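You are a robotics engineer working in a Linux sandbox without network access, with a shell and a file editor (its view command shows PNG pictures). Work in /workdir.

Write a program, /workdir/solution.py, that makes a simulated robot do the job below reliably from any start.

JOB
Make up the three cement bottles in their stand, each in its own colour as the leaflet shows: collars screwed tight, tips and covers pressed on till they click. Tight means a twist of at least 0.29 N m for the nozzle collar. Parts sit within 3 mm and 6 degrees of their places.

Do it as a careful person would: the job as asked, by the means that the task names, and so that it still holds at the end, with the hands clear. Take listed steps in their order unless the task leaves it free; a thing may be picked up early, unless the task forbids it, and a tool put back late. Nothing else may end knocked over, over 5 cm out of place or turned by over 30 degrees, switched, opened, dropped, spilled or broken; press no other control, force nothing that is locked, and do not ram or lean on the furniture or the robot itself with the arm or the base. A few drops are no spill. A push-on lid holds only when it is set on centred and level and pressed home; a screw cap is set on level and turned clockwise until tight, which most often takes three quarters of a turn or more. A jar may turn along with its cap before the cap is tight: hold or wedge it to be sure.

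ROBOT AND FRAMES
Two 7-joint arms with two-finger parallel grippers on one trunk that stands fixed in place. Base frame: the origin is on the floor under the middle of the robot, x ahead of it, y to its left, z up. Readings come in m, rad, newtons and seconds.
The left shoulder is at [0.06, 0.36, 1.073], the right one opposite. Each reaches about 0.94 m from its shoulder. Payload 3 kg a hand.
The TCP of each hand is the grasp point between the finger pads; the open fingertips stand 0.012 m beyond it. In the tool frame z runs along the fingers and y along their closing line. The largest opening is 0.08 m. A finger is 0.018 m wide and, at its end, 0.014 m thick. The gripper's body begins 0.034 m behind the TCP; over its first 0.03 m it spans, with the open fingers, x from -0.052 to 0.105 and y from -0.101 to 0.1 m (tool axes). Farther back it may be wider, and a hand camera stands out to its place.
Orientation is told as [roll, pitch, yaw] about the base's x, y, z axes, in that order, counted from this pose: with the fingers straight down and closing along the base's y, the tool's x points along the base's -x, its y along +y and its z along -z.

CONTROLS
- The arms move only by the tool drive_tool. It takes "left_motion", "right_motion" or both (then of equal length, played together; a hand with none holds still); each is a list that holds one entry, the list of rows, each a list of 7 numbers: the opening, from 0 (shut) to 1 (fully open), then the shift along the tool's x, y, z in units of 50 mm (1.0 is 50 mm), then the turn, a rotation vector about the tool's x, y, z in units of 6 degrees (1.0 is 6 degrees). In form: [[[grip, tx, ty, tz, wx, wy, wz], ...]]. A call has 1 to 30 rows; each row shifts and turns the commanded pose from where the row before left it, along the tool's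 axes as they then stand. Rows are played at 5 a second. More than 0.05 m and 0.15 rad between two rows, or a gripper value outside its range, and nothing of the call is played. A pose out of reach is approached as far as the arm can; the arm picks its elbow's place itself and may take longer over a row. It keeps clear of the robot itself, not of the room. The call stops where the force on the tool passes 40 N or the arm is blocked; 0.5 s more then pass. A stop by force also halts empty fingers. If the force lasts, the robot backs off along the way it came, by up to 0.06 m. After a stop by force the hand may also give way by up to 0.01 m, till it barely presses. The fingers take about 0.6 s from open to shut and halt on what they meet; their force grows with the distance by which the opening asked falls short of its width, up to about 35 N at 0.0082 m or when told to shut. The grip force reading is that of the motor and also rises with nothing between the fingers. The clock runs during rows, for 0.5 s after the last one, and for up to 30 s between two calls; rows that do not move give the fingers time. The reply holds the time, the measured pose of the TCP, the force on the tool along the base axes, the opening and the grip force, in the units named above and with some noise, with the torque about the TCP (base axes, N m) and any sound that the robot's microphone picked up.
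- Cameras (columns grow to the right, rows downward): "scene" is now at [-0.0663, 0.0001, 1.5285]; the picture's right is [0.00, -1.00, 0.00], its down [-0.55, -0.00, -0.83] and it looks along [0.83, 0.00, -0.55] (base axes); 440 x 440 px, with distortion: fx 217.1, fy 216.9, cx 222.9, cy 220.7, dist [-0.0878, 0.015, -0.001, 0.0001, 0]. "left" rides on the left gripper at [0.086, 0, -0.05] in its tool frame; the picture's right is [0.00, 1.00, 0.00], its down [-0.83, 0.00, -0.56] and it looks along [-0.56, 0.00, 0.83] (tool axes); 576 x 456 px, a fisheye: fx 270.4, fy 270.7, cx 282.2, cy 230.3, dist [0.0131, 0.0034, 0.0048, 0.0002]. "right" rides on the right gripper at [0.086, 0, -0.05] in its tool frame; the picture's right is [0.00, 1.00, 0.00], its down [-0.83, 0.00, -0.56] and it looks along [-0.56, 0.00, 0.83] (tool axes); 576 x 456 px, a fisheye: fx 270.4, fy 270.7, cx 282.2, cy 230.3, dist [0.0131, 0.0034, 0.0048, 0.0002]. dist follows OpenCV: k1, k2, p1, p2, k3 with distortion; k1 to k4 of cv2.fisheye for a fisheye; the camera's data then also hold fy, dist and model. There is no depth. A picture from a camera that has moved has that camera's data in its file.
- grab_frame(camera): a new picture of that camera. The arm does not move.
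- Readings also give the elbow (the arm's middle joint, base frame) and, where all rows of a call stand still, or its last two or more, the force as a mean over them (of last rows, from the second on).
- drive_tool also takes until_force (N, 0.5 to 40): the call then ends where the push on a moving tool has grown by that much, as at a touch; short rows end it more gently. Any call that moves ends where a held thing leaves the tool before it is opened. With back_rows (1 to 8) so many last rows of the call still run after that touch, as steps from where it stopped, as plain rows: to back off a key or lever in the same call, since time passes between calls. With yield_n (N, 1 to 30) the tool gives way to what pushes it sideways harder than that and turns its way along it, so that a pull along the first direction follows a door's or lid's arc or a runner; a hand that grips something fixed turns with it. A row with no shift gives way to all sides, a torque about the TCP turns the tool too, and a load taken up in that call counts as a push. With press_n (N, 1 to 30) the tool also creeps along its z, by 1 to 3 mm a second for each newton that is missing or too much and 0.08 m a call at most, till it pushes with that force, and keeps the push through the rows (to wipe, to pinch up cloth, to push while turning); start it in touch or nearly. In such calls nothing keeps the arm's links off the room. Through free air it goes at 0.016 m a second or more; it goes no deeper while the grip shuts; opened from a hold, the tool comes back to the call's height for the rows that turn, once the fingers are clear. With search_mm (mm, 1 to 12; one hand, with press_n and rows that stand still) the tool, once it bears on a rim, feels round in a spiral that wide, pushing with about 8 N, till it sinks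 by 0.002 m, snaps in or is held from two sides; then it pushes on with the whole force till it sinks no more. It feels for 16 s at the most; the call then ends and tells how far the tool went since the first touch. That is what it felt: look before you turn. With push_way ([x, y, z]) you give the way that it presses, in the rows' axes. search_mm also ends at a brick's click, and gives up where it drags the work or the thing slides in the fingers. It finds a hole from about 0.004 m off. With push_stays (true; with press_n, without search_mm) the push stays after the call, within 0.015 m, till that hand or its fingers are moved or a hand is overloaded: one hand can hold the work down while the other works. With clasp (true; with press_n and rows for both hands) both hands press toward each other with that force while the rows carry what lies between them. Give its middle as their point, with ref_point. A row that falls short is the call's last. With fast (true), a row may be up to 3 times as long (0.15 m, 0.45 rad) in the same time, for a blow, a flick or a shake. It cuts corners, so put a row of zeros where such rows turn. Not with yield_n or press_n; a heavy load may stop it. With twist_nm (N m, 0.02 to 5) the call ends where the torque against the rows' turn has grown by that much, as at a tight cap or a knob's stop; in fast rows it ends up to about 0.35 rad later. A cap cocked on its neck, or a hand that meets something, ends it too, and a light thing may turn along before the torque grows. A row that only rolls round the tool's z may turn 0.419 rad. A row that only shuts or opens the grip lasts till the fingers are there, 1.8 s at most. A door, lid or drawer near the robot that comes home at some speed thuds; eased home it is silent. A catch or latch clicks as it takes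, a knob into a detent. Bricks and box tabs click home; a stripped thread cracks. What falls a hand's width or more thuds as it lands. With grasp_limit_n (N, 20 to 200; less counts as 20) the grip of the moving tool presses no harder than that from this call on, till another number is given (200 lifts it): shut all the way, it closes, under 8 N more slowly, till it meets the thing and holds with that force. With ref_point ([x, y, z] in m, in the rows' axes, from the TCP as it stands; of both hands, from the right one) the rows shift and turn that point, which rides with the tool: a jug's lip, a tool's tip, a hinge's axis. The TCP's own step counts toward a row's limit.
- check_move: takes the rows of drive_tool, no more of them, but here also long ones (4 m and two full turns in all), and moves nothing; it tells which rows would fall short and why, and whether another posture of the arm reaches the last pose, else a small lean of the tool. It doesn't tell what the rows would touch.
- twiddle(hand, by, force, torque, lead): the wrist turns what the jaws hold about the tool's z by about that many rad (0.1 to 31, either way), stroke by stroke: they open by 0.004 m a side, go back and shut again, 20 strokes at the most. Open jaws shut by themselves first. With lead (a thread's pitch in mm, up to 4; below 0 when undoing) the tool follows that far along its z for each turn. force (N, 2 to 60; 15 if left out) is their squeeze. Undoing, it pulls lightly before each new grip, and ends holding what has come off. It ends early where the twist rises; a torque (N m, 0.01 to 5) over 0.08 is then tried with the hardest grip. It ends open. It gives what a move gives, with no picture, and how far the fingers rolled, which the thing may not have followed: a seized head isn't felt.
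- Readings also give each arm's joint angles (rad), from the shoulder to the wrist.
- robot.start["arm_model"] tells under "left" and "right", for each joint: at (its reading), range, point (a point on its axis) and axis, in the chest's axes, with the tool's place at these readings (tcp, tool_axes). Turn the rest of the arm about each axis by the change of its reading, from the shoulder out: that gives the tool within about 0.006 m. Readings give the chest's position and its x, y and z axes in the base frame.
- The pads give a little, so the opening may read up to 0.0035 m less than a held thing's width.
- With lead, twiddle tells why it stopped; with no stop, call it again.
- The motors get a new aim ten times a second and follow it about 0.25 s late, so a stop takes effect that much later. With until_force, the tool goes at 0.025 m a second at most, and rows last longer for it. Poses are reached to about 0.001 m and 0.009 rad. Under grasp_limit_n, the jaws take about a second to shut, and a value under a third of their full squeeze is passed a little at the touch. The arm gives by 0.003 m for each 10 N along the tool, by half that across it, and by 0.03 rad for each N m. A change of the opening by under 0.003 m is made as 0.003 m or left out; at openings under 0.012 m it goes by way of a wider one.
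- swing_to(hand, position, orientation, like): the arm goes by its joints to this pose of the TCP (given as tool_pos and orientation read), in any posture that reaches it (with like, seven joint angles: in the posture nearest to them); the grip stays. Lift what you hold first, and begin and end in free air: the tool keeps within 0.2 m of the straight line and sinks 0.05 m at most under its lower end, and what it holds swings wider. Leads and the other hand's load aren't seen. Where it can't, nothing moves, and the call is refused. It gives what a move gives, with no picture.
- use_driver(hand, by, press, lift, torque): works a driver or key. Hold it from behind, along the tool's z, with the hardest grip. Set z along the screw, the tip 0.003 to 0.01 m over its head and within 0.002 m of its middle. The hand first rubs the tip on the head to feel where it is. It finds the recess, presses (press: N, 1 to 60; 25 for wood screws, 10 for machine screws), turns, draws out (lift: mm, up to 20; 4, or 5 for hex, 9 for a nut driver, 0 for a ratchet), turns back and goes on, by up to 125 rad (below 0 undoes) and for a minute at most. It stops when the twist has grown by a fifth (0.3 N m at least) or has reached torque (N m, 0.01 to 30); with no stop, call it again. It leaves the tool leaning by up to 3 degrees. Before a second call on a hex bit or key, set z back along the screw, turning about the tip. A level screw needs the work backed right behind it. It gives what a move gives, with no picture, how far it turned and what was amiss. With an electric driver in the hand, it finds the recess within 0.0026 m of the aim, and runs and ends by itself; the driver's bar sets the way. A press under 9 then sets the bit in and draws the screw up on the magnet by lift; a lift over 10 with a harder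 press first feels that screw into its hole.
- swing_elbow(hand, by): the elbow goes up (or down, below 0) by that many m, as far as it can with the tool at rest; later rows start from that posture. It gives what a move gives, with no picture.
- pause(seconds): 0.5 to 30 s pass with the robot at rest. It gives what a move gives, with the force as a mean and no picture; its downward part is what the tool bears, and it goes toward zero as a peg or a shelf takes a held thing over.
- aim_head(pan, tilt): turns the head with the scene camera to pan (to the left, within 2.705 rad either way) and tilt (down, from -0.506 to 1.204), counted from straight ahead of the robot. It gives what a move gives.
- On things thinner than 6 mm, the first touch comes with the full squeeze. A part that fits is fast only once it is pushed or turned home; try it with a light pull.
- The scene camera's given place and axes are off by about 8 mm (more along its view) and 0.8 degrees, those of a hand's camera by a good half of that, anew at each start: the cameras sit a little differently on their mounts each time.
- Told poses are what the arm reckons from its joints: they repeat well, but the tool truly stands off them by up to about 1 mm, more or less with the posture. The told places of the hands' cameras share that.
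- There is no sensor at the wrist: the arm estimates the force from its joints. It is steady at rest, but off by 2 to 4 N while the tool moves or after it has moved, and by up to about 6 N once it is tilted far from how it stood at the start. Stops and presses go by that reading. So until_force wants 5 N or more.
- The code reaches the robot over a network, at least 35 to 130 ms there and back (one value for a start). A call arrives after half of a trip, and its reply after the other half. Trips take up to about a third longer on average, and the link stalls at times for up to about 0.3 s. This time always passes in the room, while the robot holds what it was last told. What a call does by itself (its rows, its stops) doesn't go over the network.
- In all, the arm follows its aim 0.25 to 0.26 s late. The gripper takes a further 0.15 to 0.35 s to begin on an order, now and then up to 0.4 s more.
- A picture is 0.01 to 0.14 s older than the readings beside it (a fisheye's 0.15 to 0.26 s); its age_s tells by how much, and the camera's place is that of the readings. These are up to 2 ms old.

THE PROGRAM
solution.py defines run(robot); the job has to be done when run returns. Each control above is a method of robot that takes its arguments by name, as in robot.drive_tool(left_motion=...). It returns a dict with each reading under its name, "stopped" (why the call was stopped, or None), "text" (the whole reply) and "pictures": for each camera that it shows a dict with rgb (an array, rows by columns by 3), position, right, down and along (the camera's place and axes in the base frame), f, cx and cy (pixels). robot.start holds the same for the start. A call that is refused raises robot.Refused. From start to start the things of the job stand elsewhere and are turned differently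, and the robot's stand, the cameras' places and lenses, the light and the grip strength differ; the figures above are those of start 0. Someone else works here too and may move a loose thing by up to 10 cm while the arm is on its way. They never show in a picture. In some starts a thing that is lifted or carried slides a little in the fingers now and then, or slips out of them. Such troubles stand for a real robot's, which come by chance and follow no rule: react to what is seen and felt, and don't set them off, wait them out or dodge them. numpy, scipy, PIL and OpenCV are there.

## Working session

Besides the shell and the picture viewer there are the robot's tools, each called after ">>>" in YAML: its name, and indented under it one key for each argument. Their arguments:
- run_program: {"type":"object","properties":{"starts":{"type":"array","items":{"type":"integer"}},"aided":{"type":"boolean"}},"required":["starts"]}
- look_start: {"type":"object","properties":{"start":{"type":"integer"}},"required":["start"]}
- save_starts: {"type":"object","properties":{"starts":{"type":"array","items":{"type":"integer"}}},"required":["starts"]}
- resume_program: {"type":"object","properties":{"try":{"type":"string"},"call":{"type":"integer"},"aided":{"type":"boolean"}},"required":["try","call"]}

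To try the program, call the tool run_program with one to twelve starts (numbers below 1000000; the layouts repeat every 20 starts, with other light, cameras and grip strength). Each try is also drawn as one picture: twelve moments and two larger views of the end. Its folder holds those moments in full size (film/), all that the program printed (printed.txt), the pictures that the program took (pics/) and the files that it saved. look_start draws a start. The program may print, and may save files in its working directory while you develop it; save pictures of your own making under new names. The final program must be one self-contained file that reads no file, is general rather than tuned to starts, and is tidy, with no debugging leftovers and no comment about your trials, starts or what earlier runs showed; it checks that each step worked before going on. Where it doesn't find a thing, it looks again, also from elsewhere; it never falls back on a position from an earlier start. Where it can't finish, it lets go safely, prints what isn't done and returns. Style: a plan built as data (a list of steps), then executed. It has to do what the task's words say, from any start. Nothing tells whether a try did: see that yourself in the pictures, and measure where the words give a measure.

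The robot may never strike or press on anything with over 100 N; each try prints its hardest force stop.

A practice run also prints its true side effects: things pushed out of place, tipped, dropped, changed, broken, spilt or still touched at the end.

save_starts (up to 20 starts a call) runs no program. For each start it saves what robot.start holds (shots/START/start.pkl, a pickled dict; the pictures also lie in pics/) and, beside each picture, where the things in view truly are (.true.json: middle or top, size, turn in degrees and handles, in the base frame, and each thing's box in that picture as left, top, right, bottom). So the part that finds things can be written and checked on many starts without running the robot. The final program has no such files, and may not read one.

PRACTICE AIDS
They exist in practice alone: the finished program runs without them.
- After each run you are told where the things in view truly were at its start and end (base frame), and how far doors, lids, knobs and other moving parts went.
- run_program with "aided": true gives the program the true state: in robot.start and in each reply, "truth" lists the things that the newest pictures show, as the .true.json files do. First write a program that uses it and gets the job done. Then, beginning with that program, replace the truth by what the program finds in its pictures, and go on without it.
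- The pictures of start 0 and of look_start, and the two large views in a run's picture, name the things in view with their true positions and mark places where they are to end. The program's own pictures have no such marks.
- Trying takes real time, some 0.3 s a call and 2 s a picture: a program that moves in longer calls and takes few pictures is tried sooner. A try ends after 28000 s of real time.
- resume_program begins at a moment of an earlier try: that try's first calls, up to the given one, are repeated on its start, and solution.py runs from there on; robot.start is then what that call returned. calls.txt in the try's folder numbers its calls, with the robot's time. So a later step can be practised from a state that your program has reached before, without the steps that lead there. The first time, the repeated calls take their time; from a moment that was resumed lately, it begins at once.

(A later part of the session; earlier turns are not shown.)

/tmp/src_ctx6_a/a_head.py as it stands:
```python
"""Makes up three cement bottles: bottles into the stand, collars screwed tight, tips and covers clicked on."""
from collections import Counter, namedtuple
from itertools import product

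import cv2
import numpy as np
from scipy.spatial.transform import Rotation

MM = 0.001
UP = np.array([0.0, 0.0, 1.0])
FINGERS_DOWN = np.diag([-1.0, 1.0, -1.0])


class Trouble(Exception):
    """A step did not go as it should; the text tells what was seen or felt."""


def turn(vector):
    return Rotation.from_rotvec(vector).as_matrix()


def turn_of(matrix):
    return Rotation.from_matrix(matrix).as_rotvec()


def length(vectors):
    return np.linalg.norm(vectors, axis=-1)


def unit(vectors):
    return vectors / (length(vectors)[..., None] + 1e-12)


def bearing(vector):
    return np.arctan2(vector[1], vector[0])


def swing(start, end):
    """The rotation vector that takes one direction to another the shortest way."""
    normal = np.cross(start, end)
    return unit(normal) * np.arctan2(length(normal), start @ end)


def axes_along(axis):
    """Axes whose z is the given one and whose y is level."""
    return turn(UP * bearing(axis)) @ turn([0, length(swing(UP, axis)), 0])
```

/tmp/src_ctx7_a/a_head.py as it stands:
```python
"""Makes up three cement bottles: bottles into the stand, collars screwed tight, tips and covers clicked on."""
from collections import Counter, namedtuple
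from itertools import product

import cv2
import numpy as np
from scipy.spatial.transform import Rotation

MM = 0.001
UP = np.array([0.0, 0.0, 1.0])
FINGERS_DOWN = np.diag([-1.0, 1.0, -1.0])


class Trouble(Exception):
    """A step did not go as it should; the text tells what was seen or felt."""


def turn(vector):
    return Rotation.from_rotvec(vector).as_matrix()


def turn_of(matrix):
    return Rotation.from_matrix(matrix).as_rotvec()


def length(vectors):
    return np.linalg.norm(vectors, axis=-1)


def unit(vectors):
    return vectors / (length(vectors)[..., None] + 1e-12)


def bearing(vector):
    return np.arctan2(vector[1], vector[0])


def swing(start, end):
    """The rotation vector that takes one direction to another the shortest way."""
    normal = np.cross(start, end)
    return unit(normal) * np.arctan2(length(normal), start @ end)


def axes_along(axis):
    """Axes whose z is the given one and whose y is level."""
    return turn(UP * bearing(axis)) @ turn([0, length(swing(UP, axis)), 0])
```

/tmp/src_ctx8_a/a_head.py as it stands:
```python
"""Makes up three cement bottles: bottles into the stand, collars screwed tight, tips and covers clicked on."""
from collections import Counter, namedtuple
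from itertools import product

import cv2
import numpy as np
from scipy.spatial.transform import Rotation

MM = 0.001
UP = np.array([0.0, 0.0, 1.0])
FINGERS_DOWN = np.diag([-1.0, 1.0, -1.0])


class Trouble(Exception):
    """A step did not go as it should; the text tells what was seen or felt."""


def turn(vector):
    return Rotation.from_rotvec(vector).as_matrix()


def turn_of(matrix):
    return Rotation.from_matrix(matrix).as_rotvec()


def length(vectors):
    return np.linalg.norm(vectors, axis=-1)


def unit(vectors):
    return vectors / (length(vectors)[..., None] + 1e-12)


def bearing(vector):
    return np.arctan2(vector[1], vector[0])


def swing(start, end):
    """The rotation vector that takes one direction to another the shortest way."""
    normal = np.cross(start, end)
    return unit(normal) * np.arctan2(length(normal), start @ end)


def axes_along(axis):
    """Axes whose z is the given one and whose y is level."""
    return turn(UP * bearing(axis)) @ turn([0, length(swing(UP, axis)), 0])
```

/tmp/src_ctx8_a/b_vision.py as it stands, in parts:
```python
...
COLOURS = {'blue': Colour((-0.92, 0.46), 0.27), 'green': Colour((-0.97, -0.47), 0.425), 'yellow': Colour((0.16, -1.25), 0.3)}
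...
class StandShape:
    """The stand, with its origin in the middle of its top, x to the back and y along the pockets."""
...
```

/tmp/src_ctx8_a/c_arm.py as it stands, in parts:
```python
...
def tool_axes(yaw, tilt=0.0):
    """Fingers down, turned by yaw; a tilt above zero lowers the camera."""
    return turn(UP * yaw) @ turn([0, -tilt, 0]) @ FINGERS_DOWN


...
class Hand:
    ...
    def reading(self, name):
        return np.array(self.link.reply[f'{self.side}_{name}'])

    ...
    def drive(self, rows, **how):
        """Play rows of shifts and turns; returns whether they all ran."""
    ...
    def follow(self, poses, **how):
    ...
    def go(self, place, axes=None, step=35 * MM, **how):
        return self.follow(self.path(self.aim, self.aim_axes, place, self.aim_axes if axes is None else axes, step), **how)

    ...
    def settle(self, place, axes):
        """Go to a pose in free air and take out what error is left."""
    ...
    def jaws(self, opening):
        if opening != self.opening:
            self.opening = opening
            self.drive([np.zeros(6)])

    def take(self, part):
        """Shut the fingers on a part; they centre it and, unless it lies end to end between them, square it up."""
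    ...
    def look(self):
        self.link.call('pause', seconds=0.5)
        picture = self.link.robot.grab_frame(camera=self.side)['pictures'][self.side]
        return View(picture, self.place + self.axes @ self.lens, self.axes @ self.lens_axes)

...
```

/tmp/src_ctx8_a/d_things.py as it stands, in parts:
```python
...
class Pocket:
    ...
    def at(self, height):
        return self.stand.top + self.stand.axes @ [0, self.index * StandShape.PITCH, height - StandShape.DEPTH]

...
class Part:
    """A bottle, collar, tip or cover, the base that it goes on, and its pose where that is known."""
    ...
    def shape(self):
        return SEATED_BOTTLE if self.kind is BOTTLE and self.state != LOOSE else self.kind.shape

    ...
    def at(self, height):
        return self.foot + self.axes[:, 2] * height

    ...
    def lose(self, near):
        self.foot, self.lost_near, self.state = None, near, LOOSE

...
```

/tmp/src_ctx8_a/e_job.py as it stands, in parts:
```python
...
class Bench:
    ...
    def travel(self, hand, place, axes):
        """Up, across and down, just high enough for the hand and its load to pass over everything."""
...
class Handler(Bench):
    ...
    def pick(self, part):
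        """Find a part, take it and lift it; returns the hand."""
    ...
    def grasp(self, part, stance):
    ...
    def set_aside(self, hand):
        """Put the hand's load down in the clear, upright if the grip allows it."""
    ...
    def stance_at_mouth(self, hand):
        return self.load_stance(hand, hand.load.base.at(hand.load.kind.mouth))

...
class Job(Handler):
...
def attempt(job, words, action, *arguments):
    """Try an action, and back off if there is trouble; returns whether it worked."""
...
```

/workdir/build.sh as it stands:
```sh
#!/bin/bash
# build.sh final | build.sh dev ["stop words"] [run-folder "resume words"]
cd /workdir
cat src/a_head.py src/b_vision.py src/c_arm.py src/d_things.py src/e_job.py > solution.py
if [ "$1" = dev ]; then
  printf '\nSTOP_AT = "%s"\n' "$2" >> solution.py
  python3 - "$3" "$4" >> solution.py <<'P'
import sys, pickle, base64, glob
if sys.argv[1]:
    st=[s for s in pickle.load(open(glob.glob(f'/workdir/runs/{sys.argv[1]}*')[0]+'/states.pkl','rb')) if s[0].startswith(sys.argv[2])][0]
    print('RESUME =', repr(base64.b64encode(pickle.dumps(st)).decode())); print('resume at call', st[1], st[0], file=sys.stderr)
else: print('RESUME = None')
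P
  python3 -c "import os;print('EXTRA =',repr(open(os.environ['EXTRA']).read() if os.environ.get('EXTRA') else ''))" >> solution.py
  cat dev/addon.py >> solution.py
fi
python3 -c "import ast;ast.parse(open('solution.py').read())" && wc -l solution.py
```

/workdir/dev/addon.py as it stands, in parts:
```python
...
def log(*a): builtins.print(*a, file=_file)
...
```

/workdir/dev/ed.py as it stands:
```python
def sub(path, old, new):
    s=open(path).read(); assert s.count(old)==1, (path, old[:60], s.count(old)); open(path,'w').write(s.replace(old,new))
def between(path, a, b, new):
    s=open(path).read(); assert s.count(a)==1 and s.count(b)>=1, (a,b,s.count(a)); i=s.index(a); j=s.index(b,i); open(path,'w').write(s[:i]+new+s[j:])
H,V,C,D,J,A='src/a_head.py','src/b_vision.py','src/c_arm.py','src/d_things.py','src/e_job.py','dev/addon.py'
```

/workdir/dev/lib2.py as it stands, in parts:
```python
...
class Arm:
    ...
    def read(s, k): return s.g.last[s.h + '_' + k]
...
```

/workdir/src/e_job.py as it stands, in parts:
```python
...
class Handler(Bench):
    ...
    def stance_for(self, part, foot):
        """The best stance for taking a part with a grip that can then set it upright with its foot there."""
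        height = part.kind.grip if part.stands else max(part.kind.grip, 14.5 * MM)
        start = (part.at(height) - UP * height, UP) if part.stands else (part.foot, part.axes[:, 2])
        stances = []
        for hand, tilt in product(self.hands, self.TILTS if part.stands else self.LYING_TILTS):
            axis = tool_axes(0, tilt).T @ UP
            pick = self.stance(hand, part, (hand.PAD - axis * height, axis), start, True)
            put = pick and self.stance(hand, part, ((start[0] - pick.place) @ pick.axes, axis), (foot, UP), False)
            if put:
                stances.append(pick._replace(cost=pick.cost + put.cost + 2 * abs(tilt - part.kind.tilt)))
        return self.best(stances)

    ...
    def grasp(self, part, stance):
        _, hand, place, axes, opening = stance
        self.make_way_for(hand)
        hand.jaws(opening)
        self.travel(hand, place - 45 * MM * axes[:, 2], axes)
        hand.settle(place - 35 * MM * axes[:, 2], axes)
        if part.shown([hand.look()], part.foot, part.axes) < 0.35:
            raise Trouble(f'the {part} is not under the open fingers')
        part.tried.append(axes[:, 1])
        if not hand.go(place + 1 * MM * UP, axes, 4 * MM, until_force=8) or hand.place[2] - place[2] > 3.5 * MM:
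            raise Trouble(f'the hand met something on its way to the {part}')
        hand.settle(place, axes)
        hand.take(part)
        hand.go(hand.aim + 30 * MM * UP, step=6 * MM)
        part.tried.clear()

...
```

```bash
cd /workdir && python3 - <<'P'
exec(open('dev/ed.py').read())
sub(J,"height = part.kind.grip if part.stands else max(part.kind.grip, 14.5 * MM)","height = part.kind.grip if part.stands else max(part.kind.grip, 11.5 * MM)")
sub(J,"""        hand.settle(place, axes)
        hand.take(part)
""","""        if not part.stands and part.shape.radius < 10 * MM:
            hand.go(place - 2.5 * MM * UP, step=1 * MM, until_force=6)
            place = np.r_[place[:2], hand.place[2] + 0.4 * MM]
        hand.settle(place, axes)
        hand.take(part)
""")
P
cat > dev/x_cling.py <<'P'
import random
rnd = random.Random(int(abs(robot.start['left_tool_pos'][0]) * 1e6))
def _bottle(job):
    r = job.link.reply.get('truth') or []
    return [(t['centre'], t['tilt'], t['yaw']) for t in r if 'blue-b' in t['name']][0], [(t['centre'], t['yaw']) for t in r if 'stand' in t['name']]
def cling(job, _):
    hand, bottle = job.left, job.parts['bottle', 'blue']
    place = bottle.base.at(47 * MM)
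    hand.jaws(0.064); job.travel(hand, place + 40 * MM * UP, tool_axes(-0.3)); hand.look()
    for n in range(50):
        limit = (200, 20)[n % 2]
        axes = tool_axes(np.radians(rnd.uniform(-50, 10)), rnd.uniform(-0.015, 0.015))
        hand.go(place + np.array([rnd.uniform(-1, 1), rnd.uniform(-1, 1), rnd.uniform(-1, 1)]) * 0.6 * MM, axes, 10 * MM)
        hand.opening = 0.0; hand.drive([np.zeros(6)], grasp_limit_n=limit)
        w, f = hand.reading('width'), hand.reading('gripper_force')
        hand.follow([(hand.aim + 4 * MM * UP, hand.aim_axes), (hand.aim + 4 * MM * UP, hand.aim_axes), (hand.aim, hand.aim_axes)])
        hand.jaws(0.050); a = _bottle(job)
        hand.jaws(0.064); b = _bottle(job)
        log(f"CYCLE {limit} w {w / MM:.1f} f {f} {'CLING' if a[0][1] >= 3 else 'free'} {'STILL' if b[0][1] >= 3 else 'ok'} {a[0]} {b}")
    hand.drive([np.zeros(6)], grasp_limit_n=200)
    hand.go(hand.aim + 60 * MM * UP, step=10 * MM)
def drop(job, part):
    hand = next((h for h in job.hands if h.load is part), None) or job.pick(part)
    job.travel(hand, job.stand.top + [-0.11 + rnd.uniform(-0.01, 0.01), rnd.uniform(-0.12, 0.05), 0.025], hand.aim_axes)
    hand.load, hand.opening = None, 0.04
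    a = rnd.uniform(0, 6.28); hand.drive([[0.12 * np.cos(a), 0.12 * np.sin(a), -0.1, 0, 0, 0]] * 4); hand.aim, hand.aim_axes = hand.place, hand.axes
    log(f"DROP {part}"); part.lose(hand.place)
def recover(job, part):
    for _ in range(5):
        hand = next((h for h in job.hands if h.load is part), None) or job.pick(part)
        if job.stance_at_mouth(hand): log('RECOVERED'); return
        job.set_aside(hand)
    raise Trouble('not upright')
def _run0(robot):
    job = Job(robot)
    attempt(job, 'find', Job.find_things)
    if attempt(job, 'seat', Job.seat_bottle, 'blue'): attempt(job, 'cling', cling, None)
    for kind, count in (('tip', 6), ('cover', 2)):
        part = job.parts[kind, rnd.choice(list(COLOURS))]
        fake = Part(part.base.kind, part.colour, None); fake.foot = job.stand.top + [0, 0, 0.044 if kind == 'tip' else 0.068]; part.base = fake
        for n in range(count):
            attempt(job, 'drop', drop, part)
            if not any(attempt(job, 'recover', recover, part) for _ in range(3)): break
        for h in job.hands:
            if h.load: job.resting_places = [job.stand.top + [-0.10, 0.27, -0.028]] + job.resting_places[:0]; attempt(job, 'clear', Job.clear_hands)
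        job.resting_places = [job.stand.top + job.stand.axes @ [-0.12, y, -StandShape.HEIGHT] for y in np.arange(-4, 6) * 0.03]
P
EXTRA=dev/x_cling.py ./build.sh dev ""
```

```text
1533 solution.py
```

>>> run_program:
  starts: [20,21,22,23,24,25,29,37]
  aided: true

```text
start 20: the program ran to its end; ended at 944 s after 778 calls; force stops 0; side effects: bottle green cover is still touched; picture: runs/043_start20/film.png
truly, at the start (base frame, m): blue-banded bottle middle [0.72, 0.385, 0.766], turned -90.0 degrees; green-banded bottle middle [0.81, 0.33, 0.766], turned -90.0 degrees; yellow-banded bottle middle [0.81, 0.435, 0.766], turned -90.0 degrees; nozzle collar middle [0.83, -0.305, 0.743], turned -90.0 degrees; dispensing tip middle [0.75, -0.235, 0.752], turned -90.0 degrees; tip cover middle [0.68, -0.285, 0.75], turned -90.0 degrees; nozzle collar middle [0.83, -0.185, 0.743], turned -90.0 degrees; dispensing tip middle [0.75, -0.285, 0.752], turned -90.0 degrees; tip cover middle [0.68, -0.235, 0.75], turned -90.0 degrees; nozzle collar middle [0.83, -0.245, 0.743], turned -90.0 degrees; dispensing tip middle [0.75, -0.185, 0.752], turned -90.0 degrees; tip cover middle [0.68, -0.185, 0.75], turned -90.0 degrees; bottle stand middle [0.755, 0.055, 0.742], turned -90.0 degrees; cement bottle board middle [0.75, 0.055, 0.73], turned -90.0 degrees
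truly, at the end (base frame, m): blue-banded bottle middle [0.755, 0.13, 0.772], turned -103.0 degrees; green-banded bottle middle [0.81, 0.33, 0.766], turned -90.0 degrees; yellow-banded bottle middle [0.81, 0.435, 0.766], turned -90.0 degrees; nozzle collar middle [0.83, -0.305, 0.743], turned -90.0 degrees; dispensing tip middle [0.75, -0.235, 0.752], turned -90.0 degrees; tip cover middle [0.68, -0.285, 0.75], turned -90.0 degrees; nozzle collar middle [0.83, -0.185, 0.743], turned -90.0 degrees; dispensing tip middle [0.75, -0.285, 0.752], turned -90.0 degrees; tip cover middle [0.63, 0.099, 0.808], turned -89.0 degrees; nozzle collar middle [0.83, -0.245, 0.743], turned -90.0 degrees; dispensing tip middle [0.647, -0.001, 0.744], turned -98.0 degrees; tip cover middle [0.68, -0.185, 0.75], turned -90.0 degrees; bottle stand middle [0.755, 0.055, 0.742], turned -90.0 degrees; cement bottle board middle [0.75, 0.055, 0.73], turned -90.0 degrees; leaflet middle [1.051, 0.056, 0.853], turned -87.0 degrees
clear: there is no place to put the yellow tip down
clear: there is no place to put the green cover down

start 21: the program ran to its end; ended at 952 s after 755 calls; force stops 0; side effects: bottle green cover is still touched; picture: runs/043_start21/film.png
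truly, at the start (base frame, m): blue-banded bottle middle [0.72, 0.385, 0.766], turned -90.0 degrees; green-banded bottle middle [0.81, 0.33, 0.766], turned -90.0 degrees; yellow-banded bottle middle [0.81, 0.435, 0.766], turned -90.0 degrees; nozzle collar middle [0.83, -0.305, 0.743], turned -90.0 degrees; dispensing tip middle [0.75, -0.235, 0.752], turned -90.0 degrees; tip cover middle [0.68, -0.285, 0.75], turned -90.0 degrees; nozzle collar middle [0.83, -0.185, 0.743], turned -90.0 degrees; dispensing tip middle [0.75, -0.285, 0.752], turned -90.0 degrees; tip cover middle [0.68, -0.235, 0.75], turned -90.0 degrees; nozzle collar middle [0.83, -0.245, 0.743], turned -90.0 degrees; dispensing tip middle [0.75, -0.185, 0.752], turned -90.0 degrees; tip cover middle [0.68, -0.185, 0.75], turned -90.0 degrees; bottle stand middle [0.755, 0.055, 0.742], turned -90.0 degrees; cement bottle board middle [0.75, 0.055, 0.73], turned -90.0 degrees
truly, at the end (base frame, m): blue-banded bottle middle [0.755, 0.13, 0.772], turned -102.0 degrees; green-banded bottle middle [0.81, 0.33, 0.766], turned -90.0 degrees; yellow-banded bottle middle [0.81, 0.435, 0.766], turned -90.0 degrees; nozzle collar middle [0.83, -0.305, 0.743], turned -90.0 degrees; dispensing tip middle [0.75, -0.235, 0.752], turned -90.0 degrees; tip cover middle [0.68, -0.285, 0.75], turned -90.0 degrees; dispensing tip middle [0.636, -0.044, 0.744], turned -105.0 degrees; tip cover middle [0.643, -0.009, 0.808], turned -91.0 degrees; tip cover middle [0.68, -0.185, 0.75], turned -90.0 degrees; bottle stand middle [0.755, 0.055, 0.742], turned -90.0 degrees; cement bottle board middle [0.75, 0.055, 0.73], turned -90.0 degrees; leaflet middle [1.065, 0.104, 0.853], turned -88.0 degrees
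clear: there is no place to put the green tip down
clear: there is no place to put the green cover down

start 22: the program ran to its end; ended at 1031 s after 841 calls; force stops 0; side effects: bottle green cover is still touched; picture: runs/043_start22/film.png
truly, at the start (base frame, m): blue-banded bottle middle [0.72, 0.385, 0.766], turned -90.0 degrees; green-banded bottle middle [0.81, 0.33, 0.766], turned -90.0 degrees; yellow-banded bottle middle [0.81, 0.435, 0.766], turned -90.0 degrees; nozzle collar middle [0.83, -0.305, 0.743], turned -90.0 degrees; dispensing tip middle [0.75, -0.235, 0.752], turned -90.0 degrees; tip cover middle [0.68, -0.285, 0.75], turned -90.0 degrees; nozzle collar middle [0.83, -0.185, 0.743], turned -90.0 degrees; dispensing tip middle [0.75, -0.285, 0.752], turned -90.0 degrees; tip cover middle [0.68, -0.235, 0.75], turned -90.0 degrees; nozzle collar middle [0.83, -0.245, 0.743], turned -90.0 degrees; dispensing tip middle [0.75, -0.185, 0.752], turned -90.0 degrees; tip cover middle [0.68, -0.185, 0.75], turned -90.0 degrees; bottle stand middle [0.755, 0.055, 0.742], turned -90.0 degrees; cement bottle board middle [0.75, 0.055, 0.73], turned -90.0 degrees
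truly, at the end (base frame, m): blue-banded bottle middle [0.756, 0.13, 0.772], turned -102.0 degrees; green-banded bottle middle [0.81, 0.33, 0.766], turned -90.0 degrees; yellow-banded bottle middle [0.81, 0.435, 0.766], turned -90.0 degrees; nozzle collar middle [0.83, -0.305, 0.743], turned -90.0 degrees; dispensing tip middle [0.75, -0.235, 0.752], turned -90.0 degrees; tip cover middle [0.68, -0.285, 0.75], turned -90.0 degrees; dispensing tip middle [0.645, 0.073, 0.744], turned -163.0 degrees; tip cover middle [0.645, -0.022, 0.809], turned -90.0 degrees; nozzle collar middle [0.83, -0.245, 0.743], turned -90.0 degrees; dispensing tip middle [0.75, -0.185, 0.752], turned -90.0 degrees; tip cover middle [0.68, -0.185, 0.75], turned -90.0 degrees; bottle stand middle [0.755, 0.055, 0.742], turned -90.0 degrees; cement bottle board middle [0.75, 0.055, 0.73], turned -90.0 degrees; leaflet middle [1.076, 0.064, 0.853], turned -98.0 degrees
drop: the green tip is not between the fingers
clear: there is no place to put the green tip down
clear: there is no place to put the green cover down

start 23: the program ran to its end; ended at 986 s after 762 calls; force stops 0; side effects: bottle yellow tip on the floor; bottle yellow cover is still touched; picture: runs/043_start23/film.png
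truly, at the start (base frame, m): blue-banded bottle middle [0.72, 0.385, 0.766], turned -90.0 degrees; green-banded bottle middle [0.81, 0.33, 0.766], turned -90.0 degrees; yellow-banded bottle middle [0.81, 0.435, 0.766], turned -90.0 degrees; nozzle collar middle [0.83, -0.305, 0.743], turned -90.0 degrees; dispensing tip middle [0.75, -0.235, 0.752], turned -90.0 degrees; tip cover middle [0.68, -0.285, 0.75], turned -90.0 degrees; nozzle collar middle [0.83, -0.185, 0.743], turned -90.0 degrees; dispensing tip middle [0.75, -0.285, 0.752], turned -90.0 degrees; tip cover middle [0.68, -0.235, 0.75], turned -90.0 degrees; nozzle collar middle [0.83, -0.245, 0.743], turned -90.0 degrees; dispensing tip middle [0.75, -0.185, 0.752], turned -90.0 degrees; tip cover middle [0.68, -0.185, 0.75], turned -90.0 degrees; bottle stand middle [0.755, 0.055, 0.742], turned -90.0 degrees; cement bottle board middle [0.75, 0.055, 0.73], turned -90.0 degrees
truly, at the end (base frame, m): blue-banded bottle middle [0.755, 0.129, 0.772], turned -102.0 degrees; green-banded bottle middle [0.81, 0.33, 0.766], turned -90.0 degrees; yellow-banded bottle middle [0.81, 0.435, 0.766], turned -90.0 degrees; nozzle collar middle [0.83, -0.305, 0.743], turned -90.0 degrees; dispensing tip middle [0.75, -0.235, 0.752], turned -90.0 degrees; tip cover middle [0.68, -0.285, 0.75], turned -90.0 degrees; nozzle collar middle [0.83, -0.185, 0.743], turned -90.0 degrees; dispensing tip middle [0.75, -0.285, 0.752], turned -90.0 degrees; tip cover middle [0.68, -0.235, 0.75], turned -90.0 degrees; nozzle collar middle [0.83, -0.245, 0.743], turned -90.0 degrees; dispensing tip middle [0.174, -0.456, 0.006], turned 42.0 degrees; tip cover middle [0.635, 0.094, 0.808], turned -84.0 degrees; bottle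 stand middle [0.755, 0.055, 0.742], turned -90.0 degrees; cement bottle board middle [0.75, 0.055, 0.73], turned -90.0 degrees; leaflet middle [1.056, 0.061, 0.853], turned -91.0 degrees
clear: there is no place to put the yellow tip down
clear: there is no place to put the yellow cover down

start 24: the program ran to its end; ended at 986 s after 771 calls; force stops 0; side effects: bottle green cover is still touched; picture: runs/043_start24/film.png
truly, at the start (base frame, m): blue-banded bottle middle [0.72, 0.385, 0.766], turned -90.0 degrees; green-banded bottle middle [0.81, 0.33, 0.766], turned -90.0 degrees; yellow-banded bottle middle [0.81, 0.435, 0.766], turned -90.0 degrees; nozzle collar middle [0.83, -0.305, 0.743], turned -90.0 degrees; dispensing tip middle [0.75, -0.235, 0.752], turned -90.0 degrees; tip cover middle [0.68, -0.285, 0.75], turned -90.0 degrees; nozzle collar middle [0.83, -0.185, 0.743], turned -90.0 degrees; dispensing tip middle [0.75, -0.285, 0.752], turned -90.0 degrees; tip cover middle [0.68, -0.235, 0.75], turned -90.0 degrees; nozzle collar middle [0.83, -0.245, 0.743], turned -90.0 degrees; dispensing tip middle [0.75, -0.185, 0.752], turned -90.0 degrees; tip cover middle [0.68, -0.185, 0.75], turned -90.0 degrees; bottle stand middle [0.755, 0.055, 0.742], turned -90.0 degrees; cement bottle board middle [0.75, 0.055, 0.73], turned -90.0 degrees
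truly, at the end (base frame, m): blue-banded bottle middle [0.755, 0.13, 0.772], turned -102.0 degrees; green-banded bottle middle [0.81, 0.33, 0.766], turned -90.0 degrees; yellow-banded bottle middle [0.81, 0.435, 0.766], turned -90.0 degrees; nozzle collar middle [0.83, -0.305, 0.743], turned -90.0 degrees; dispensing tip middle [0.75, -0.235, 0.752], turned -90.0 degrees; tip cover middle [0.68, -0.285, 0.75], turned -90.0 degrees; nozzle collar middle [0.83, -0.185, 0.743], turned -90.0 degrees; dispensing tip middle [0.652, 0.073, 0.744], turned -92.0 degrees; tip cover middle [0.64, 0.103, 0.807], turned -90.0 degrees; nozzle collar middle [0.83, -0.245, 0.743], turned -90.0 degrees; dispensing tip middle [0.75, -0.185, 0.752], turned -90.0 degrees; tip cover middle [0.68, -0.185, 0.75], turned -90.0 degrees; bottle stand middle [0.755, 0.055, 0.742], turned -90.0 degrees; cement bottle board middle [0.75, 0.055, 0.73], turned -90.0 degrees; leaflet middle [1.078, 0.05, 0.853], turned -102.0 degrees
clear: there is no place to put the green tip down
clear: there is no place to put the green cover down

start 25: the program ran to its end; ended at 994 s after 803 calls; force stops 0; side effects: bottle green cover is still touched; picture: runs/043_start25/film.png
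truly, at the start (base frame, m): blue-banded bottle middle [0.72, 0.385, 0.766], turned -90.0 degrees; green-banded bottle middle [0.81, 0.33, 0.766], turned -90.0 degrees; yellow-banded bottle middle [0.81, 0.435, 0.766], turned -90.0 degrees; nozzle collar middle [0.83, -0.305, 0.743], turned -90.0 degrees; dispensing tip middle [0.75, -0.235, 0.752], turned -90.0 degrees; tip cover middle [0.68, -0.285, 0.75], turned -90.0 degrees; nozzle collar middle [0.83, -0.185, 0.743], turned -90.0 degrees; dispensing tip middle [0.75, -0.285, 0.752], turned -90.0 degrees; tip cover middle [0.68, -0.235, 0.75], turned -90.0 degrees; nozzle collar middle [0.83, -0.245, 0.743], turned -90.0 degrees; dispensing tip middle [0.75, -0.185, 0.752], turned -90.0 degrees; tip cover middle [0.68, -0.185, 0.75], turned -90.0 degrees; bottle stand middle [0.755, 0.055, 0.742], turned -90.0 degrees; cement bottle board middle [0.75, 0.055, 0.73], turned -90.0 degrees
truly, at the end (base frame, m): blue-banded bottle middle [0.755, 0.13, 0.772], turned -102.0 degrees; green-banded bottle middle [0.81, 0.33, 0.766], turned -90.0 degrees; yellow-banded bottle middle [0.81, 0.435, 0.766], turned -90.0 degrees; nozzle collar middle [0.83, -0.305, 0.743], turned -90.0 degrees; dispensing tip middle [0.656, 0.003, 0.744], turned -97.0 degrees; tip cover middle [0.68, -0.285, 0.75], turned -90.0 degrees; nozzle collar middle [0.83, -0.185, 0.743], turned -90.0 degrees; dispensing tip middle [0.75, -0.285, 0.752], turned -90.0 degrees; tip cover middle [0.649, -0.037, 0.807], turned -137.0 degrees; nozzle collar middle [0.83, -0.245, 0.743], turned -90.0 degrees; dispensing tip middle [0.75, -0.185, 0.752], turned -90.0 degrees; tip cover middle [0.68, -0.185, 0.75], turned -90.0 degrees; bottle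 stand middle [0.755, 0.055, 0.742], turned -90.0 degrees; cement bottle board middle [0.75, 0.055, 0.73], turned -90.0 degrees; leaflet middle [1.058, 0.142, 0.853], turned -92.0 degrees
clear: there is no place to put the blue tip down
clear: there is no place to put the green cover down

start 29: the program ran to its end; ended at 977 s after 766 calls; force stops 0; side effects: bottle yellow tip on the floor; bottle yellow cover is still touched; picture: runs/043_start29/film.png
truly, at the start (base frame, m): blue-banded bottle middle [0.72, 0.385, 0.766], turned -90.0 degrees; green-banded bottle middle [0.81, 0.33, 0.766], turned -90.0 degrees; yellow-banded bottle middle [0.81, 0.435, 0.766], turned -90.0 degrees; nozzle collar middle [0.83, -0.305, 0.743], turned -90.0 degrees; dispensing tip middle [0.75, -0.235, 0.752], turned -90.0 degrees; tip cover middle [0.68, -0.285, 0.75], turned -90.0 degrees; nozzle collar middle [0.83, -0.185, 0.743], turned -90.0 degrees; dispensing tip middle [0.75, -0.285, 0.752], turned -90.0 degrees; tip cover middle [0.68, -0.235, 0.75], turned -90.0 degrees; nozzle collar middle [0.83, -0.245, 0.743], turned -90.0 degrees; dispensing tip middle [0.75, -0.185, 0.752], turned -90.0 degrees; tip cover middle [0.68, -0.185, 0.75], turned -90.0 degrees; bottle stand middle [0.755, 0.055, 0.742], turned -90.0 degrees; cement bottle board middle [0.75, 0.055, 0.73], turned -90.0 degrees
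truly, at the end (base frame, m): blue-banded bottle middle [0.756, 0.131, 0.772], turned -103.0 degrees; green-banded bottle middle [0.81, 0.33, 0.766], turned -90.0 degrees; yellow-banded bottle middle [0.81, 0.435, 0.766], turned -90.0 degrees; nozzle collar middle [0.83, -0.305, 0.743], turned -90.0 degrees; dispensing tip middle [0.75, -0.235, 0.752], turned -90.0 degrees; tip cover middle [0.68, -0.285, 0.75], turned -90.0 degrees; dispensing tip middle [0.75, -0.285, 0.752], turned -90.0 degrees; tip cover middle [0.68, -0.235, 0.75], turned -90.0 degrees; nozzle collar middle [0.83, -0.245, 0.743], turned -90.0 degrees; dispensing tip middle [0.334, -0.343, 0.006], turned -104.0 degrees; tip cover middle [0.65, -0.026, 0.809], turned -89.0 degrees; bottle stand middle [0.755, 0.055, 0.742], turned -90.0 degrees; cement bottle board middle [0.75, 0.055, 0.73], turned -90.0 degrees; leaflet middle [1.042, 0.052, 0.853], turned -93.0 degrees
clear: there is no place to put the yellow tip down
clear: there is no place to put the yellow cover down

start 37: the program ran to its end; ended at 1340 s after 999 calls; force stops 0; side effects: bottle yellow tip on the floor; bottle yellow cover is still touched; picture: runs/043_start37/film.png
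truly, at the start (base frame, m): blue-banded bottle middle [0.72, 0.385, 0.766], turned -90.0 degrees; green-banded bottle middle [0.81, 0.33, 0.766], turned -90.0 degrees; yellow-banded bottle middle [0.81, 0.435, 0.766], turned -90.0 degrees; nozzle collar middle [0.83, -0.305, 0.743], turned -90.0 degrees; dispensing tip middle [0.75, -0.235, 0.752], turned -90.0 degrees; tip cover middle [0.68, -0.285, 0.75], turned -90.0 degrees; nozzle collar middle [0.83, -0.185, 0.743], turned -90.0 degrees; dispensing tip middle [0.75, -0.285, 0.752], turned -90.0 degrees; tip cover middle [0.68, -0.235, 0.75], turned -90.0 degrees; nozzle collar middle [0.83, -0.245, 0.743], turned -90.0 degrees; dispensing tip middle [0.75, -0.185, 0.752], turned -90.0 degrees; tip cover middle [0.68, -0.185, 0.75], turned -90.0 degrees; bottle stand middle [0.755, 0.055, 0.742], turned -90.0 degrees
truly, at the end (base frame, m): blue-banded bottle middle [0.755, 0.13, 0.772], turned -105.0 degrees; green-banded bottle middle [0.81, 0.33, 0.766], turned -90.0 degrees; yellow-banded bottle middle [0.81, 0.435, 0.766], turned -90.0 degrees; nozzle collar middle [0.83, -0.305, 0.743], turned -90.0 degrees; dispensing tip middle [0.75, -0.235, 0.752], turned -90.0 degrees; tip cover middle [0.68, -0.285, 0.75], turned -90.0 degrees; nozzle collar middle [0.83, -0.185, 0.743], turned -90.0 degrees; dispensing tip middle [0.75, -0.285, 0.752], turned -90.0 degrees; tip cover middle [0.68, -0.235, 0.75], turned -90.0 degrees; nozzle collar middle [0.83, -0.245, 0.743], turned -90.0 degrees; dispensing tip middle [0.305, -0.355, 0.016], turned -123.0 degrees; tip cover middle [0.641, 0.028, 0.808], turned -17.0 degrees; bottle stand middle [0.755, 0.055, 0.742], turned -90.0 degrees; cement bottle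 board middle [0.75, 0.055, 0.73], turned -90.0 degrees; leaflet middle [1.042, 0.124, 0.853], turned -88.0 degrees
clear: there is no place to put the yellow tip down
recover: the yellow cover is not between the fingers
clear: there is no place to put the yellow cover down
```

```bash
cd /workdir; grep -h CYCLE runs/043*/log.txt | awk '{print $2,$7,$8}' | sort | uniq -c; grep -H "CYCLE.*\(CLING\|STILL\)" runs/043*/log.txt | cut -c1-220 | head -20; grep -h CYCLE runs/043*/log.txt | awk '{print $2,$4,int($6)}' | sort | uniq -c; for d in runs/043*; do echo $d $(grep -c DROP $d/log.txt) rec $(grep -c RECOVERED $d/log.txt) examine $(grep -c examine $d/log.txt) standup $(grep -c "grasp.*lean 2[48] cam -0.4" $d/log.txt) lost $(grep -c "not between" $d/log.txt); done
```

```text
      1 20 CLING STILL
     10 20 CLING ok
    189 20 free ok
      5 200 CLING STILL
     20 200 CLING ok
    175 200 free ok
runs/043_start20/log.txt:CYCLE 20 w 41.5 f 18.9 CLING ok ([0.755, 0.132, 0.773], 4, -106.0) (([0.755, 0.13, 0.772], 0, -104.0), [([0.755, 0.055, 0.742], -90.0)])
runs/043_start20/log.txt:CYCLE 200 w 40.8 f 38.9 CLING ok ([0.753, 0.127, 0.775], 8, -105.0) (([0.756, 0.13, 0.772], 0, -104.0), [([0.755, 0.055, 0.742], -90.0)])
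runs/043_start20/log.txt:CYCLE 200 w 41.5 f 38.2 CLING ok ([0.756, 0.131, 0.773], 3, -104.0) (([0.755, 0.13, 0.772], 0, -103.0), [([0.755, 0.055, 0.742], -90.0)])
runs/043_start20/log.txt:CYCLE 200 w 41.0 f 39.3 CLING ok ([0.755, 0.127, 0.775], 7, -103.0) (([0.755, 0.131, 0.772], 0, -103.0), [([0.755, 0.055, 0.742], -90.0)])
runs/043_start20/log.txt:CYCLE 200 w 41.0 f 39.3 CLING ok ([0.755, 0.132, 0.774], 5, -102.0) (([0.755, 0.13, 0.772], 0, -103.0), [([0.755, 0.055, 0.742], -90.0)])
runs/043_start20/log.txt:CYCLE 200 w 41.3 f 39.3 CLING ok ([0.755, 0.127, 0.774], 6, -103.0) (([0.754, 0.13, 0.772], 0, -102.0), [([0.755, 0.055, 0.742], -90.0)])
runs/043_start20/log.txt:CYCLE 20 w 41.5 f 19.1 CLING ok ([0.756, 0.132, 0.773], 5, -102.0) (([0.755, 0.13, 0.772], 0, -103.0), [([0.755, 0.055, 0.742], -90.0)])
runs/043_start20/log.txt:CYCLE 200 w 41.5 f 39.2 CLING ok ([0.755, 0.132, 0.774], 4, -103.0) (([0.755, 0.13, 0.772], 0, -103.0), [([0.755, 0.055, 0.742], -90.0)])
runs/043_start21/log.txt:CYCLE 200 w 40.6 f 30.1 CLING ok ([0.755, 0.133, 0.774], 6, -103.0) (([0.756, 0.13, 0.772], 0, -103.0), [([0.755, 0.055, 0.742], -90.0)])
runs/043_start21/log.txt:CYCLE 200 w 40.6 f 29.8 CLING ok ([0.754, 0.133, 0.774], 6, -103.0) (([0.755, 0.13, 0.772], 0, -104.0), [([0.755, 0.055, 0.742], -90.0)])
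runs/043_start21/log.txt:CYCLE 20 w 41.7 f 18.1 CLING ok ([0.756, 0.132, 0.773], 4, -103.0) (([0.755, 0.13, 0.772], 0, -102.0), [([0.755, 0.055, 0.742], -90.0)])
runs/043_start21/log.txt:CYCLE 200 w 40.9 f 30.0 CLING ok ([0.755, 0.133, 0.774], 7, -102.0) (([0.755, 0.13, 0.772], 0, -102.0), [([0.755, 0.055, 0.742], -90.0)])
runs/043_start21/log.txt:CYCLE 200 w 41.4 f 30.1 CLING ok ([0.754, 0.127, 0.775], 7, -102.0) (([0.755, 0.131, 0.772], 0, -101.0), [([0.755, 0.055, 0.742], -90.0)])
runs/043_start21/log.txt:CYCLE 20 w 41.2 f 17.4 CLING ok ([0.755, 0.133, 0.774], 6, -100.0) (([0.756, 0.13, 0.772], 0, -101.0), [([0.755, 0.055, 0.742], -90.0)])
runs/043_start21/log.txt:CYCLE 200 w 41.2 f 30.4 CLING STILL ([0.753, 0.128, 0.774], 7, -101.0) (([0.753, 0.127, 0.774], 8, -101.0), [([0.755, 0.055, 0.742], -90.0)])
runs/043_start21/log.txt:CYCLE 200 w 40.9 f 29.3 CLING ok ([0.756, 0.133, 0.774], 6, -100.0) (([0.755, 0.13, 0.772], 0, -102.0), [([0.755, 0.055, 0.742], -90.0)])
runs/043_start21/log.txt:CYCLE 20 w 41.2 f 17.8 CLING ok ([0.757, 0.132, 0.774], 5, -102.0) (([0.755, 0.13, 0.772], 0, -102.0), [([0.755, 0.055, 0.742], -90.0)])
runs/043_start22/log.txt:CYCLE 200 w 41.6 f 32.9 CLING ok ([0.756, 0.132, 0.774], 5, -105.0) (([0.755, 0.13, 0.772], 0, -104.0), [([0.755, 0.055, 0.742], -90.0)])
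runs/043_start22/log.txt:CYCLE 20 w 41.6 f 19.5 CLING ok ([0.755, 0.133, 0.774], 5, -103.0) (([0.755, 0.13, 0.772], 0, -103.0), [([0.755, 0.055, 0.742], -90.0)])
runs/043_start22/log.txt:CYCLE 200 w 41.2 f 33.0 CLING ok ([0.757, 0.132, 0.774], 5, -103.0) (([0.755, 0.13, 0.772], 0, -102.0), [([0.755, 0.055, 0.742], -90.0)])
      1 20 40.6 19
      2 20 40.7 18
      2 20 40.7 20
      2 20 40.8 17
      3 20 40.8 18
      7 20 40.8 19
      2 20 40.8 20
      2 20 40.9 17
      7 20 40.9 18
      4 20 40.9 19
      2 20 41.0 17
      3 20 41.0 19
      3 20 41.0 20
      7 20 41.2 17
      9 20 41.2 18
     10 20 41.2 19
      7 20 41.3 17
      1 20 41.3 18
      8 20 41.3 19
      2 20 41.3 20
      7 20 41.4 16
      6 20 41.4 17
      7 20 41.4 18
      4 20 41.5 18
     14 20 41.5 19
      2 20 41.5 20
      1 20 41.6 16
     11 20 41.6 17
      5 20 41.6 18
     27 20 41.6 19
      4 20 41.6 20
      2 20 41.7 17
      3 20 41.7 18
     10 20 41.8 16
      2 20 41.8 17
      3 20 41.8 18
      6 20 41.8 19
      2 20 41.8 20
      1 200 40.3 42
      1 200 40.5 38
      3 200 40.5 39
      1 200 40.6 29
      2 200 40.6 30
      3 200 40.6 31
      4 200 40.6 32
      1 200 40.6 39
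      2 200 40.7 37
      3 200 40.7 38
      2 200 40.7 41
      3 200 40.7 42
      4 200 40.8 32
      3 200 40.8 33
      2 200 40.8 34
      2 200 40.8 35
      3 200 40.8 38
      2 200 40.8 39
      2 200 40.9 29
      3 200 40.9 30
      3 200 40.9 31
      5 200 40.9 32
      1 200 40.9 37
      4 200 40.9 38
      1 200 40.9 39
      3 200 40.9 40
      1 200 41.0 34
      5 200 41.0 35
      1 200 41.0 38
      2 200 41.0 39
      6 200 41.0 41
      4 200 41.0 42
      1 200 41.2 29
      6 200 41.2 30
      1 200 41.2 31
      5 200 41.2 32
     10 200 41.2 33
      2 200 41.2 37
      3 200 41.2 38
      5 200 41.3 34
      3 200 41.3 35
     11 200 41.3 39
      9 200 41.3 40
      5 200 41.4 29
      4 200 41.4 30
      1 200 41.4 37
      4 200 41.4 38
      3 200 41.4 41
      6 200 41.4 42
      4 200 41.5 31
      3 200 41.5 32
      4 200 41.5 38
      5 200 41.5 39
      4 200 41.6 32
      1 200 41.6 33
      1 200 41.6 34
      6 200 41.6 35
      3 200 41.6 37
      2 200 41.6 38
      3 200 41.6 39
      1 200 41.6 40
      1 200 41.7 29
runs/043_start20 8 rec 8 examine 0 standup 0 lost 0
runs/043_start21 8 rec 8 examine 0 standup 0 lost 0
runs/043_start22 7 rec 8 examine 1 standup 1 lost 1
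runs/043_start23 8 rec 8 examine 0 standup 0 lost 0
runs/043_start24 8 rec 8 examine 0 standup 0 lost 0
runs/043_start25 8 rec 8 examine 1 standup 1 lost 0
runs/043_start29 8 rec 8 examine 0 standup 0 lost 0
runs/043_start37 8 rec 8 examine 4 standup 2 lost 1
```

```bash
cd /workdir && grep -h -A1 "CYCLE.*STILL" runs/043*/log.txt | cut -c1-130; cat dev/plan_test.py | head -60; grep -n "examine\|grasp yellow cover\|release\|not between" runs/043_start37/log.txt | tail -12 | cut -c1-200
```

```text
CYCLE 200 w 41.2 f 30.4 CLING STILL ([0.753, 0.128, 0.774], 7, -101.0) (([0.753, 0.127, 0.774], 8, -101.0), [([0.755, 0.055, 0.742
CYCLE 20 w 41.4 f 17.9 free ok ([0.755, 0.131, 0.772], 0, -101.0) (([0.755, 0.131, 0.772], 0, -101.0), [([0.755, 0.055, 0.742], -9
--
CYCLE 200 w 41.2 f 33.2 CLING STILL ([0.753, 0.128, 0.775], 7, -102.0) (([0.753, 0.128, 0.775], 7, -102.0), [([0.755, 0.055, 0.742
CYCLE 20 w 40.8 f 18.0 free ok ([0.756, 0.13, 0.772], 0, -102.0) (([0.756, 0.13, 0.772], 0, -102.0), [([0.755, 0.055, 0.742], -90.
--
CYCLE 200 w 41.0 f 41.8 CLING STILL ([0.756, 0.132, 0.774], 5, -102.0) (([0.757, 0.134, 0.776], 10, -102.0), [([0.755, 0.055, 0.74
CYCLE 20 w 41.0 f 20.8 free ok ([0.755, 0.129, 0.772], 0, -102.0) (([0.755, 0.129, 0.772], 0, -102.0), [([0.755, 0.055, 0.742], -9
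CYCLE 200 w 41.0 f 41.4 CLING STILL ([0.756, 0.132, 0.773], 4, -102.0) (([0.757, 0.134, 0.775], 9, -102.0), [([0.755, 0.055, 0.742
CYCLE 20 w 41.0 f 20.8 free ok ([0.755, 0.13, 0.772], 0, -103.0) (([0.755, 0.13, 0.772], 0, -103.0), [([0.755, 0.055, 0.742], -90.
--
CYCLE 20 w 40.7 f 20.5 CLING STILL ([0.755, 0.127, 0.775], 8, -102.0) (([0.755, 0.127, 0.775], 8, -102.0), [([0.755, 0.055, 0.742]
CYCLE 200 w 40.7 f 41.9 free ok ([0.755, 0.13, 0.772], 0, -102.0) (([0.755, 0.13, 0.772], 0, -102.0), [([0.755, 0.055, 0.742], -90
--
CYCLE 200 w 40.6 f 31.9 CLING STILL ([0.755, 0.126, 0.775], 8, -103.0) (([0.755, 0.126, 0.775], 8, -103.0), [([0.755, 0.055, 0.742
CYCLE 20 w 41.8 f 18.4 free ok ([0.755, 0.129, 0.772], 0, -102.0) (([0.755, 0.129, 0.772], 0, -102.0), [([0.755, 0.055, 0.742], -9
exec(open('/workdir/dev/search_all.py').read().split("if __name__")[0])
st=pickle.load(open('/workdir/shots/0/start.pkl','rb'))
class Rb: start=st
HOME={('bottle','blue'):(720,385,728),('bottle','green'):(810,330,728),('bottle','yellow'):(810,435,728),('collar','green'):(830,-185,728),('collar','yellow'):(830,-245,728),('collar','blue'):(830,-305,728),
('tip','yellow'):(750,-185,736),('tip','blue'):(750,-235,736),('tip','green'):(750,-285,736),('cover','yellow'):(680,-185,736),('cover','green'):(680,-235,736),('cover','blue'):(680,-285,736)}
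def job(upto=None):
    j=Job(Rb); b=bench(); j.stand,j.parts=b.stand,b.parts
    for k,p in j.parts.items(): p.foot=np.array(HOME[k])*MM
    j.note_rack(TIP); j.note_rack(COVER)
    j.resting_places=[j.stand.top + j.stand.axes @ [-0.12, y, -StandShape.HEIGHT] for y in np.arange(-4, 6) * 0.03]
    for k in (BOTTLE,COLLAR,TIP,COVER):
        if k is upto: break
        for p in j.parts.values():
            if p.kind is k: p.foot=p.base.at(COLLAR_HOME if k is COLLAR else k.seat); p.state=ON_BASE
    return j
def desc(j,part,s):
    if not s: return 'NONE'
    p=s.hand.posture(s.place,s.axes)
    return f"{s.hand.side[0]} c {s.cost:.2f} yaw {np.degrees(p[6]):.0f} lean {np.degrees(length(p[3:6])):.0f} bend {s.hand.wrist_bend(s.place,s.axes):.2f} z {(s.place[2]-.728)/MM:.1f}"+(f" open {s.opening/MM:.0f} askew {abs(part.axes[:,2]@s.axes[:,1]):.2f}" if s.opening else '')
def chain(j,part):
    out=[]
    for _ in range(4):
        try: s=j.choose_grasp(part)
        except Trouble as t: return out+['FAIL']
        out.append(desc(j,part,s)); h=s.hand
        j.link.reply=dict(j.link.reply); j.link.reply[h.side+'_tool_pos']=s.place; j.link.reply[h.side+'_orientation']=Rotation.from_matrix(s.axes@FINGERS_DOWN).as_euler('xyz')
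        h.jaws=lambda o:None; h.take(part); j.link.reply[h.side+'_width']=np.ptp((h.load_foot+part.shape.surface@h.load_axes.T)[:,1])
        m=j.stance_at_mouth(h)
        if m: h.load=None; return out+['base '+desc(j,part,m._replace(opening=None))]
        spot=j.resting_place(part); u=j.load_stance(h,spot); m=u or j.lying_stance(h,spot)
        if not m: return out+['NOPLACE']
        ax=m.axes@h.load_axes[:,2]; out.append(('up ' if u else f'lay {np.degrees(bearing(ax)):.0f} ')+f'y {spot[1]/MM:.0f} '+desc(j,part,m._replace(opening=None))+(f' slant {np.degrees(length(swing(UP,ax))):.0f}' if u else ''))
        h.load=None
        if u: part.foot,part.axes=spot,np.eye(3)
        else: ax=unit(ax*[1,1,0]); part.foot,part.axes=spot-ax*part.shape.height/2+UP*part.shape.radius,axes_along(ax)
    return out+['LOOP']
if __name__=='__main__':
    for k in HOME if len(sys.argv)>1 else ():
        j=job(globals()[k[0].upper()]); t=time.time(); print(k,' | '.join(chain(j,j.parts[k])),round(time.time()-t,1))
    for k in (('tip','blue'),('cover','blue'),('collar','blue'),('bottle','blue')):
      for d in (30,120,200):
        j=job(globals()[k[0].upper()]); p=j.parts[k]; ax=turn(UP*np.radians(d))[:,0]
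        mid=np.array({'tip':(715,-230,728),'cover':(715,-230,728),'collar':(800,-280,728),'bottle':(720,380,728)}[k[0]])*MM+UP*p.shape.radius
        p.foot,p.axes=mid-ax*p.shape.height/2,axes_along(ax); t=time.time()
        print(k,d,' | '.join(chain(j,p)),round(time.time()-t,1))
153:   grasp yellow cover left cost 3.46 yaw 38 lean 28 cam -0.47 bend 0.27 open 33 askew 0.00 cpu 0.2
155:recover: the yellow cover is not between the fingers
160:   #803 examine yellow cover True [651.7  72.8 733.6] dir 106 err [-0.3 -0.2 -0.4] tilt 90.0/89 yaw 18.0
161:   grasp yellow cover right cost 0.59 yaw 15 lean 0 cam 0.00 bend 0.79 open 35 askew 1.00 cpu 2.0
163:   #834 release yellow cover at [635.9  54.9 741. ] yaw 60 lean 0 w 27.4 bend 0.73 q [0.5, 1.0, 0.1, 1.5, -0.1, 0.7, -0.4] err [-0.1 -0.1 -1.1] tilt 90.0/90 yaw -44.0
166:   #871 examine yellow cover True [641.   56.1 733.8] dir 146 err [ 1.   0.1 -0.2] tilt 90.0/89 yaw -123.0
167:   grasp yellow cover right cost 3.32 yaw -34 lean 28 cam -0.47 bend 0.45 open 33 askew 0.00 cpu 0.1
169:   #903 release yellow cover at [631.1  60.6 743.6] yaw 120 lean 53 w 11.9 bend 0.67 q [0.8, 1.2, 0.0, 1.0, -0.9, 1.4, -0.8] err [ 0.9 -1.8 -1.3] tilt 8.6/10 yaw -16.0
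172:   grasp yellow cover right cost 0.16 yaw -30 lean 23 cam -0.39 bend 0.45 open 33 askew 0.00 cpu 1.7
174:   grasp yellow cover right cost 0.15 yaw -30 lean 23 cam -0.39 bend 0.45 open 33 askew 0.00 cpu 1.5
181:   grasp yellow cover right cost 0.15 yaw -30 lean 23 cam -0.39 bend 0.40 open 33 askew 0.00 cpu 1.8
183:   grasp yellow cover right cost 0.14 yaw -30 lean 23 cam -0.39 bend 0.40 open 33 askew 0.00 cpu 1.6
```

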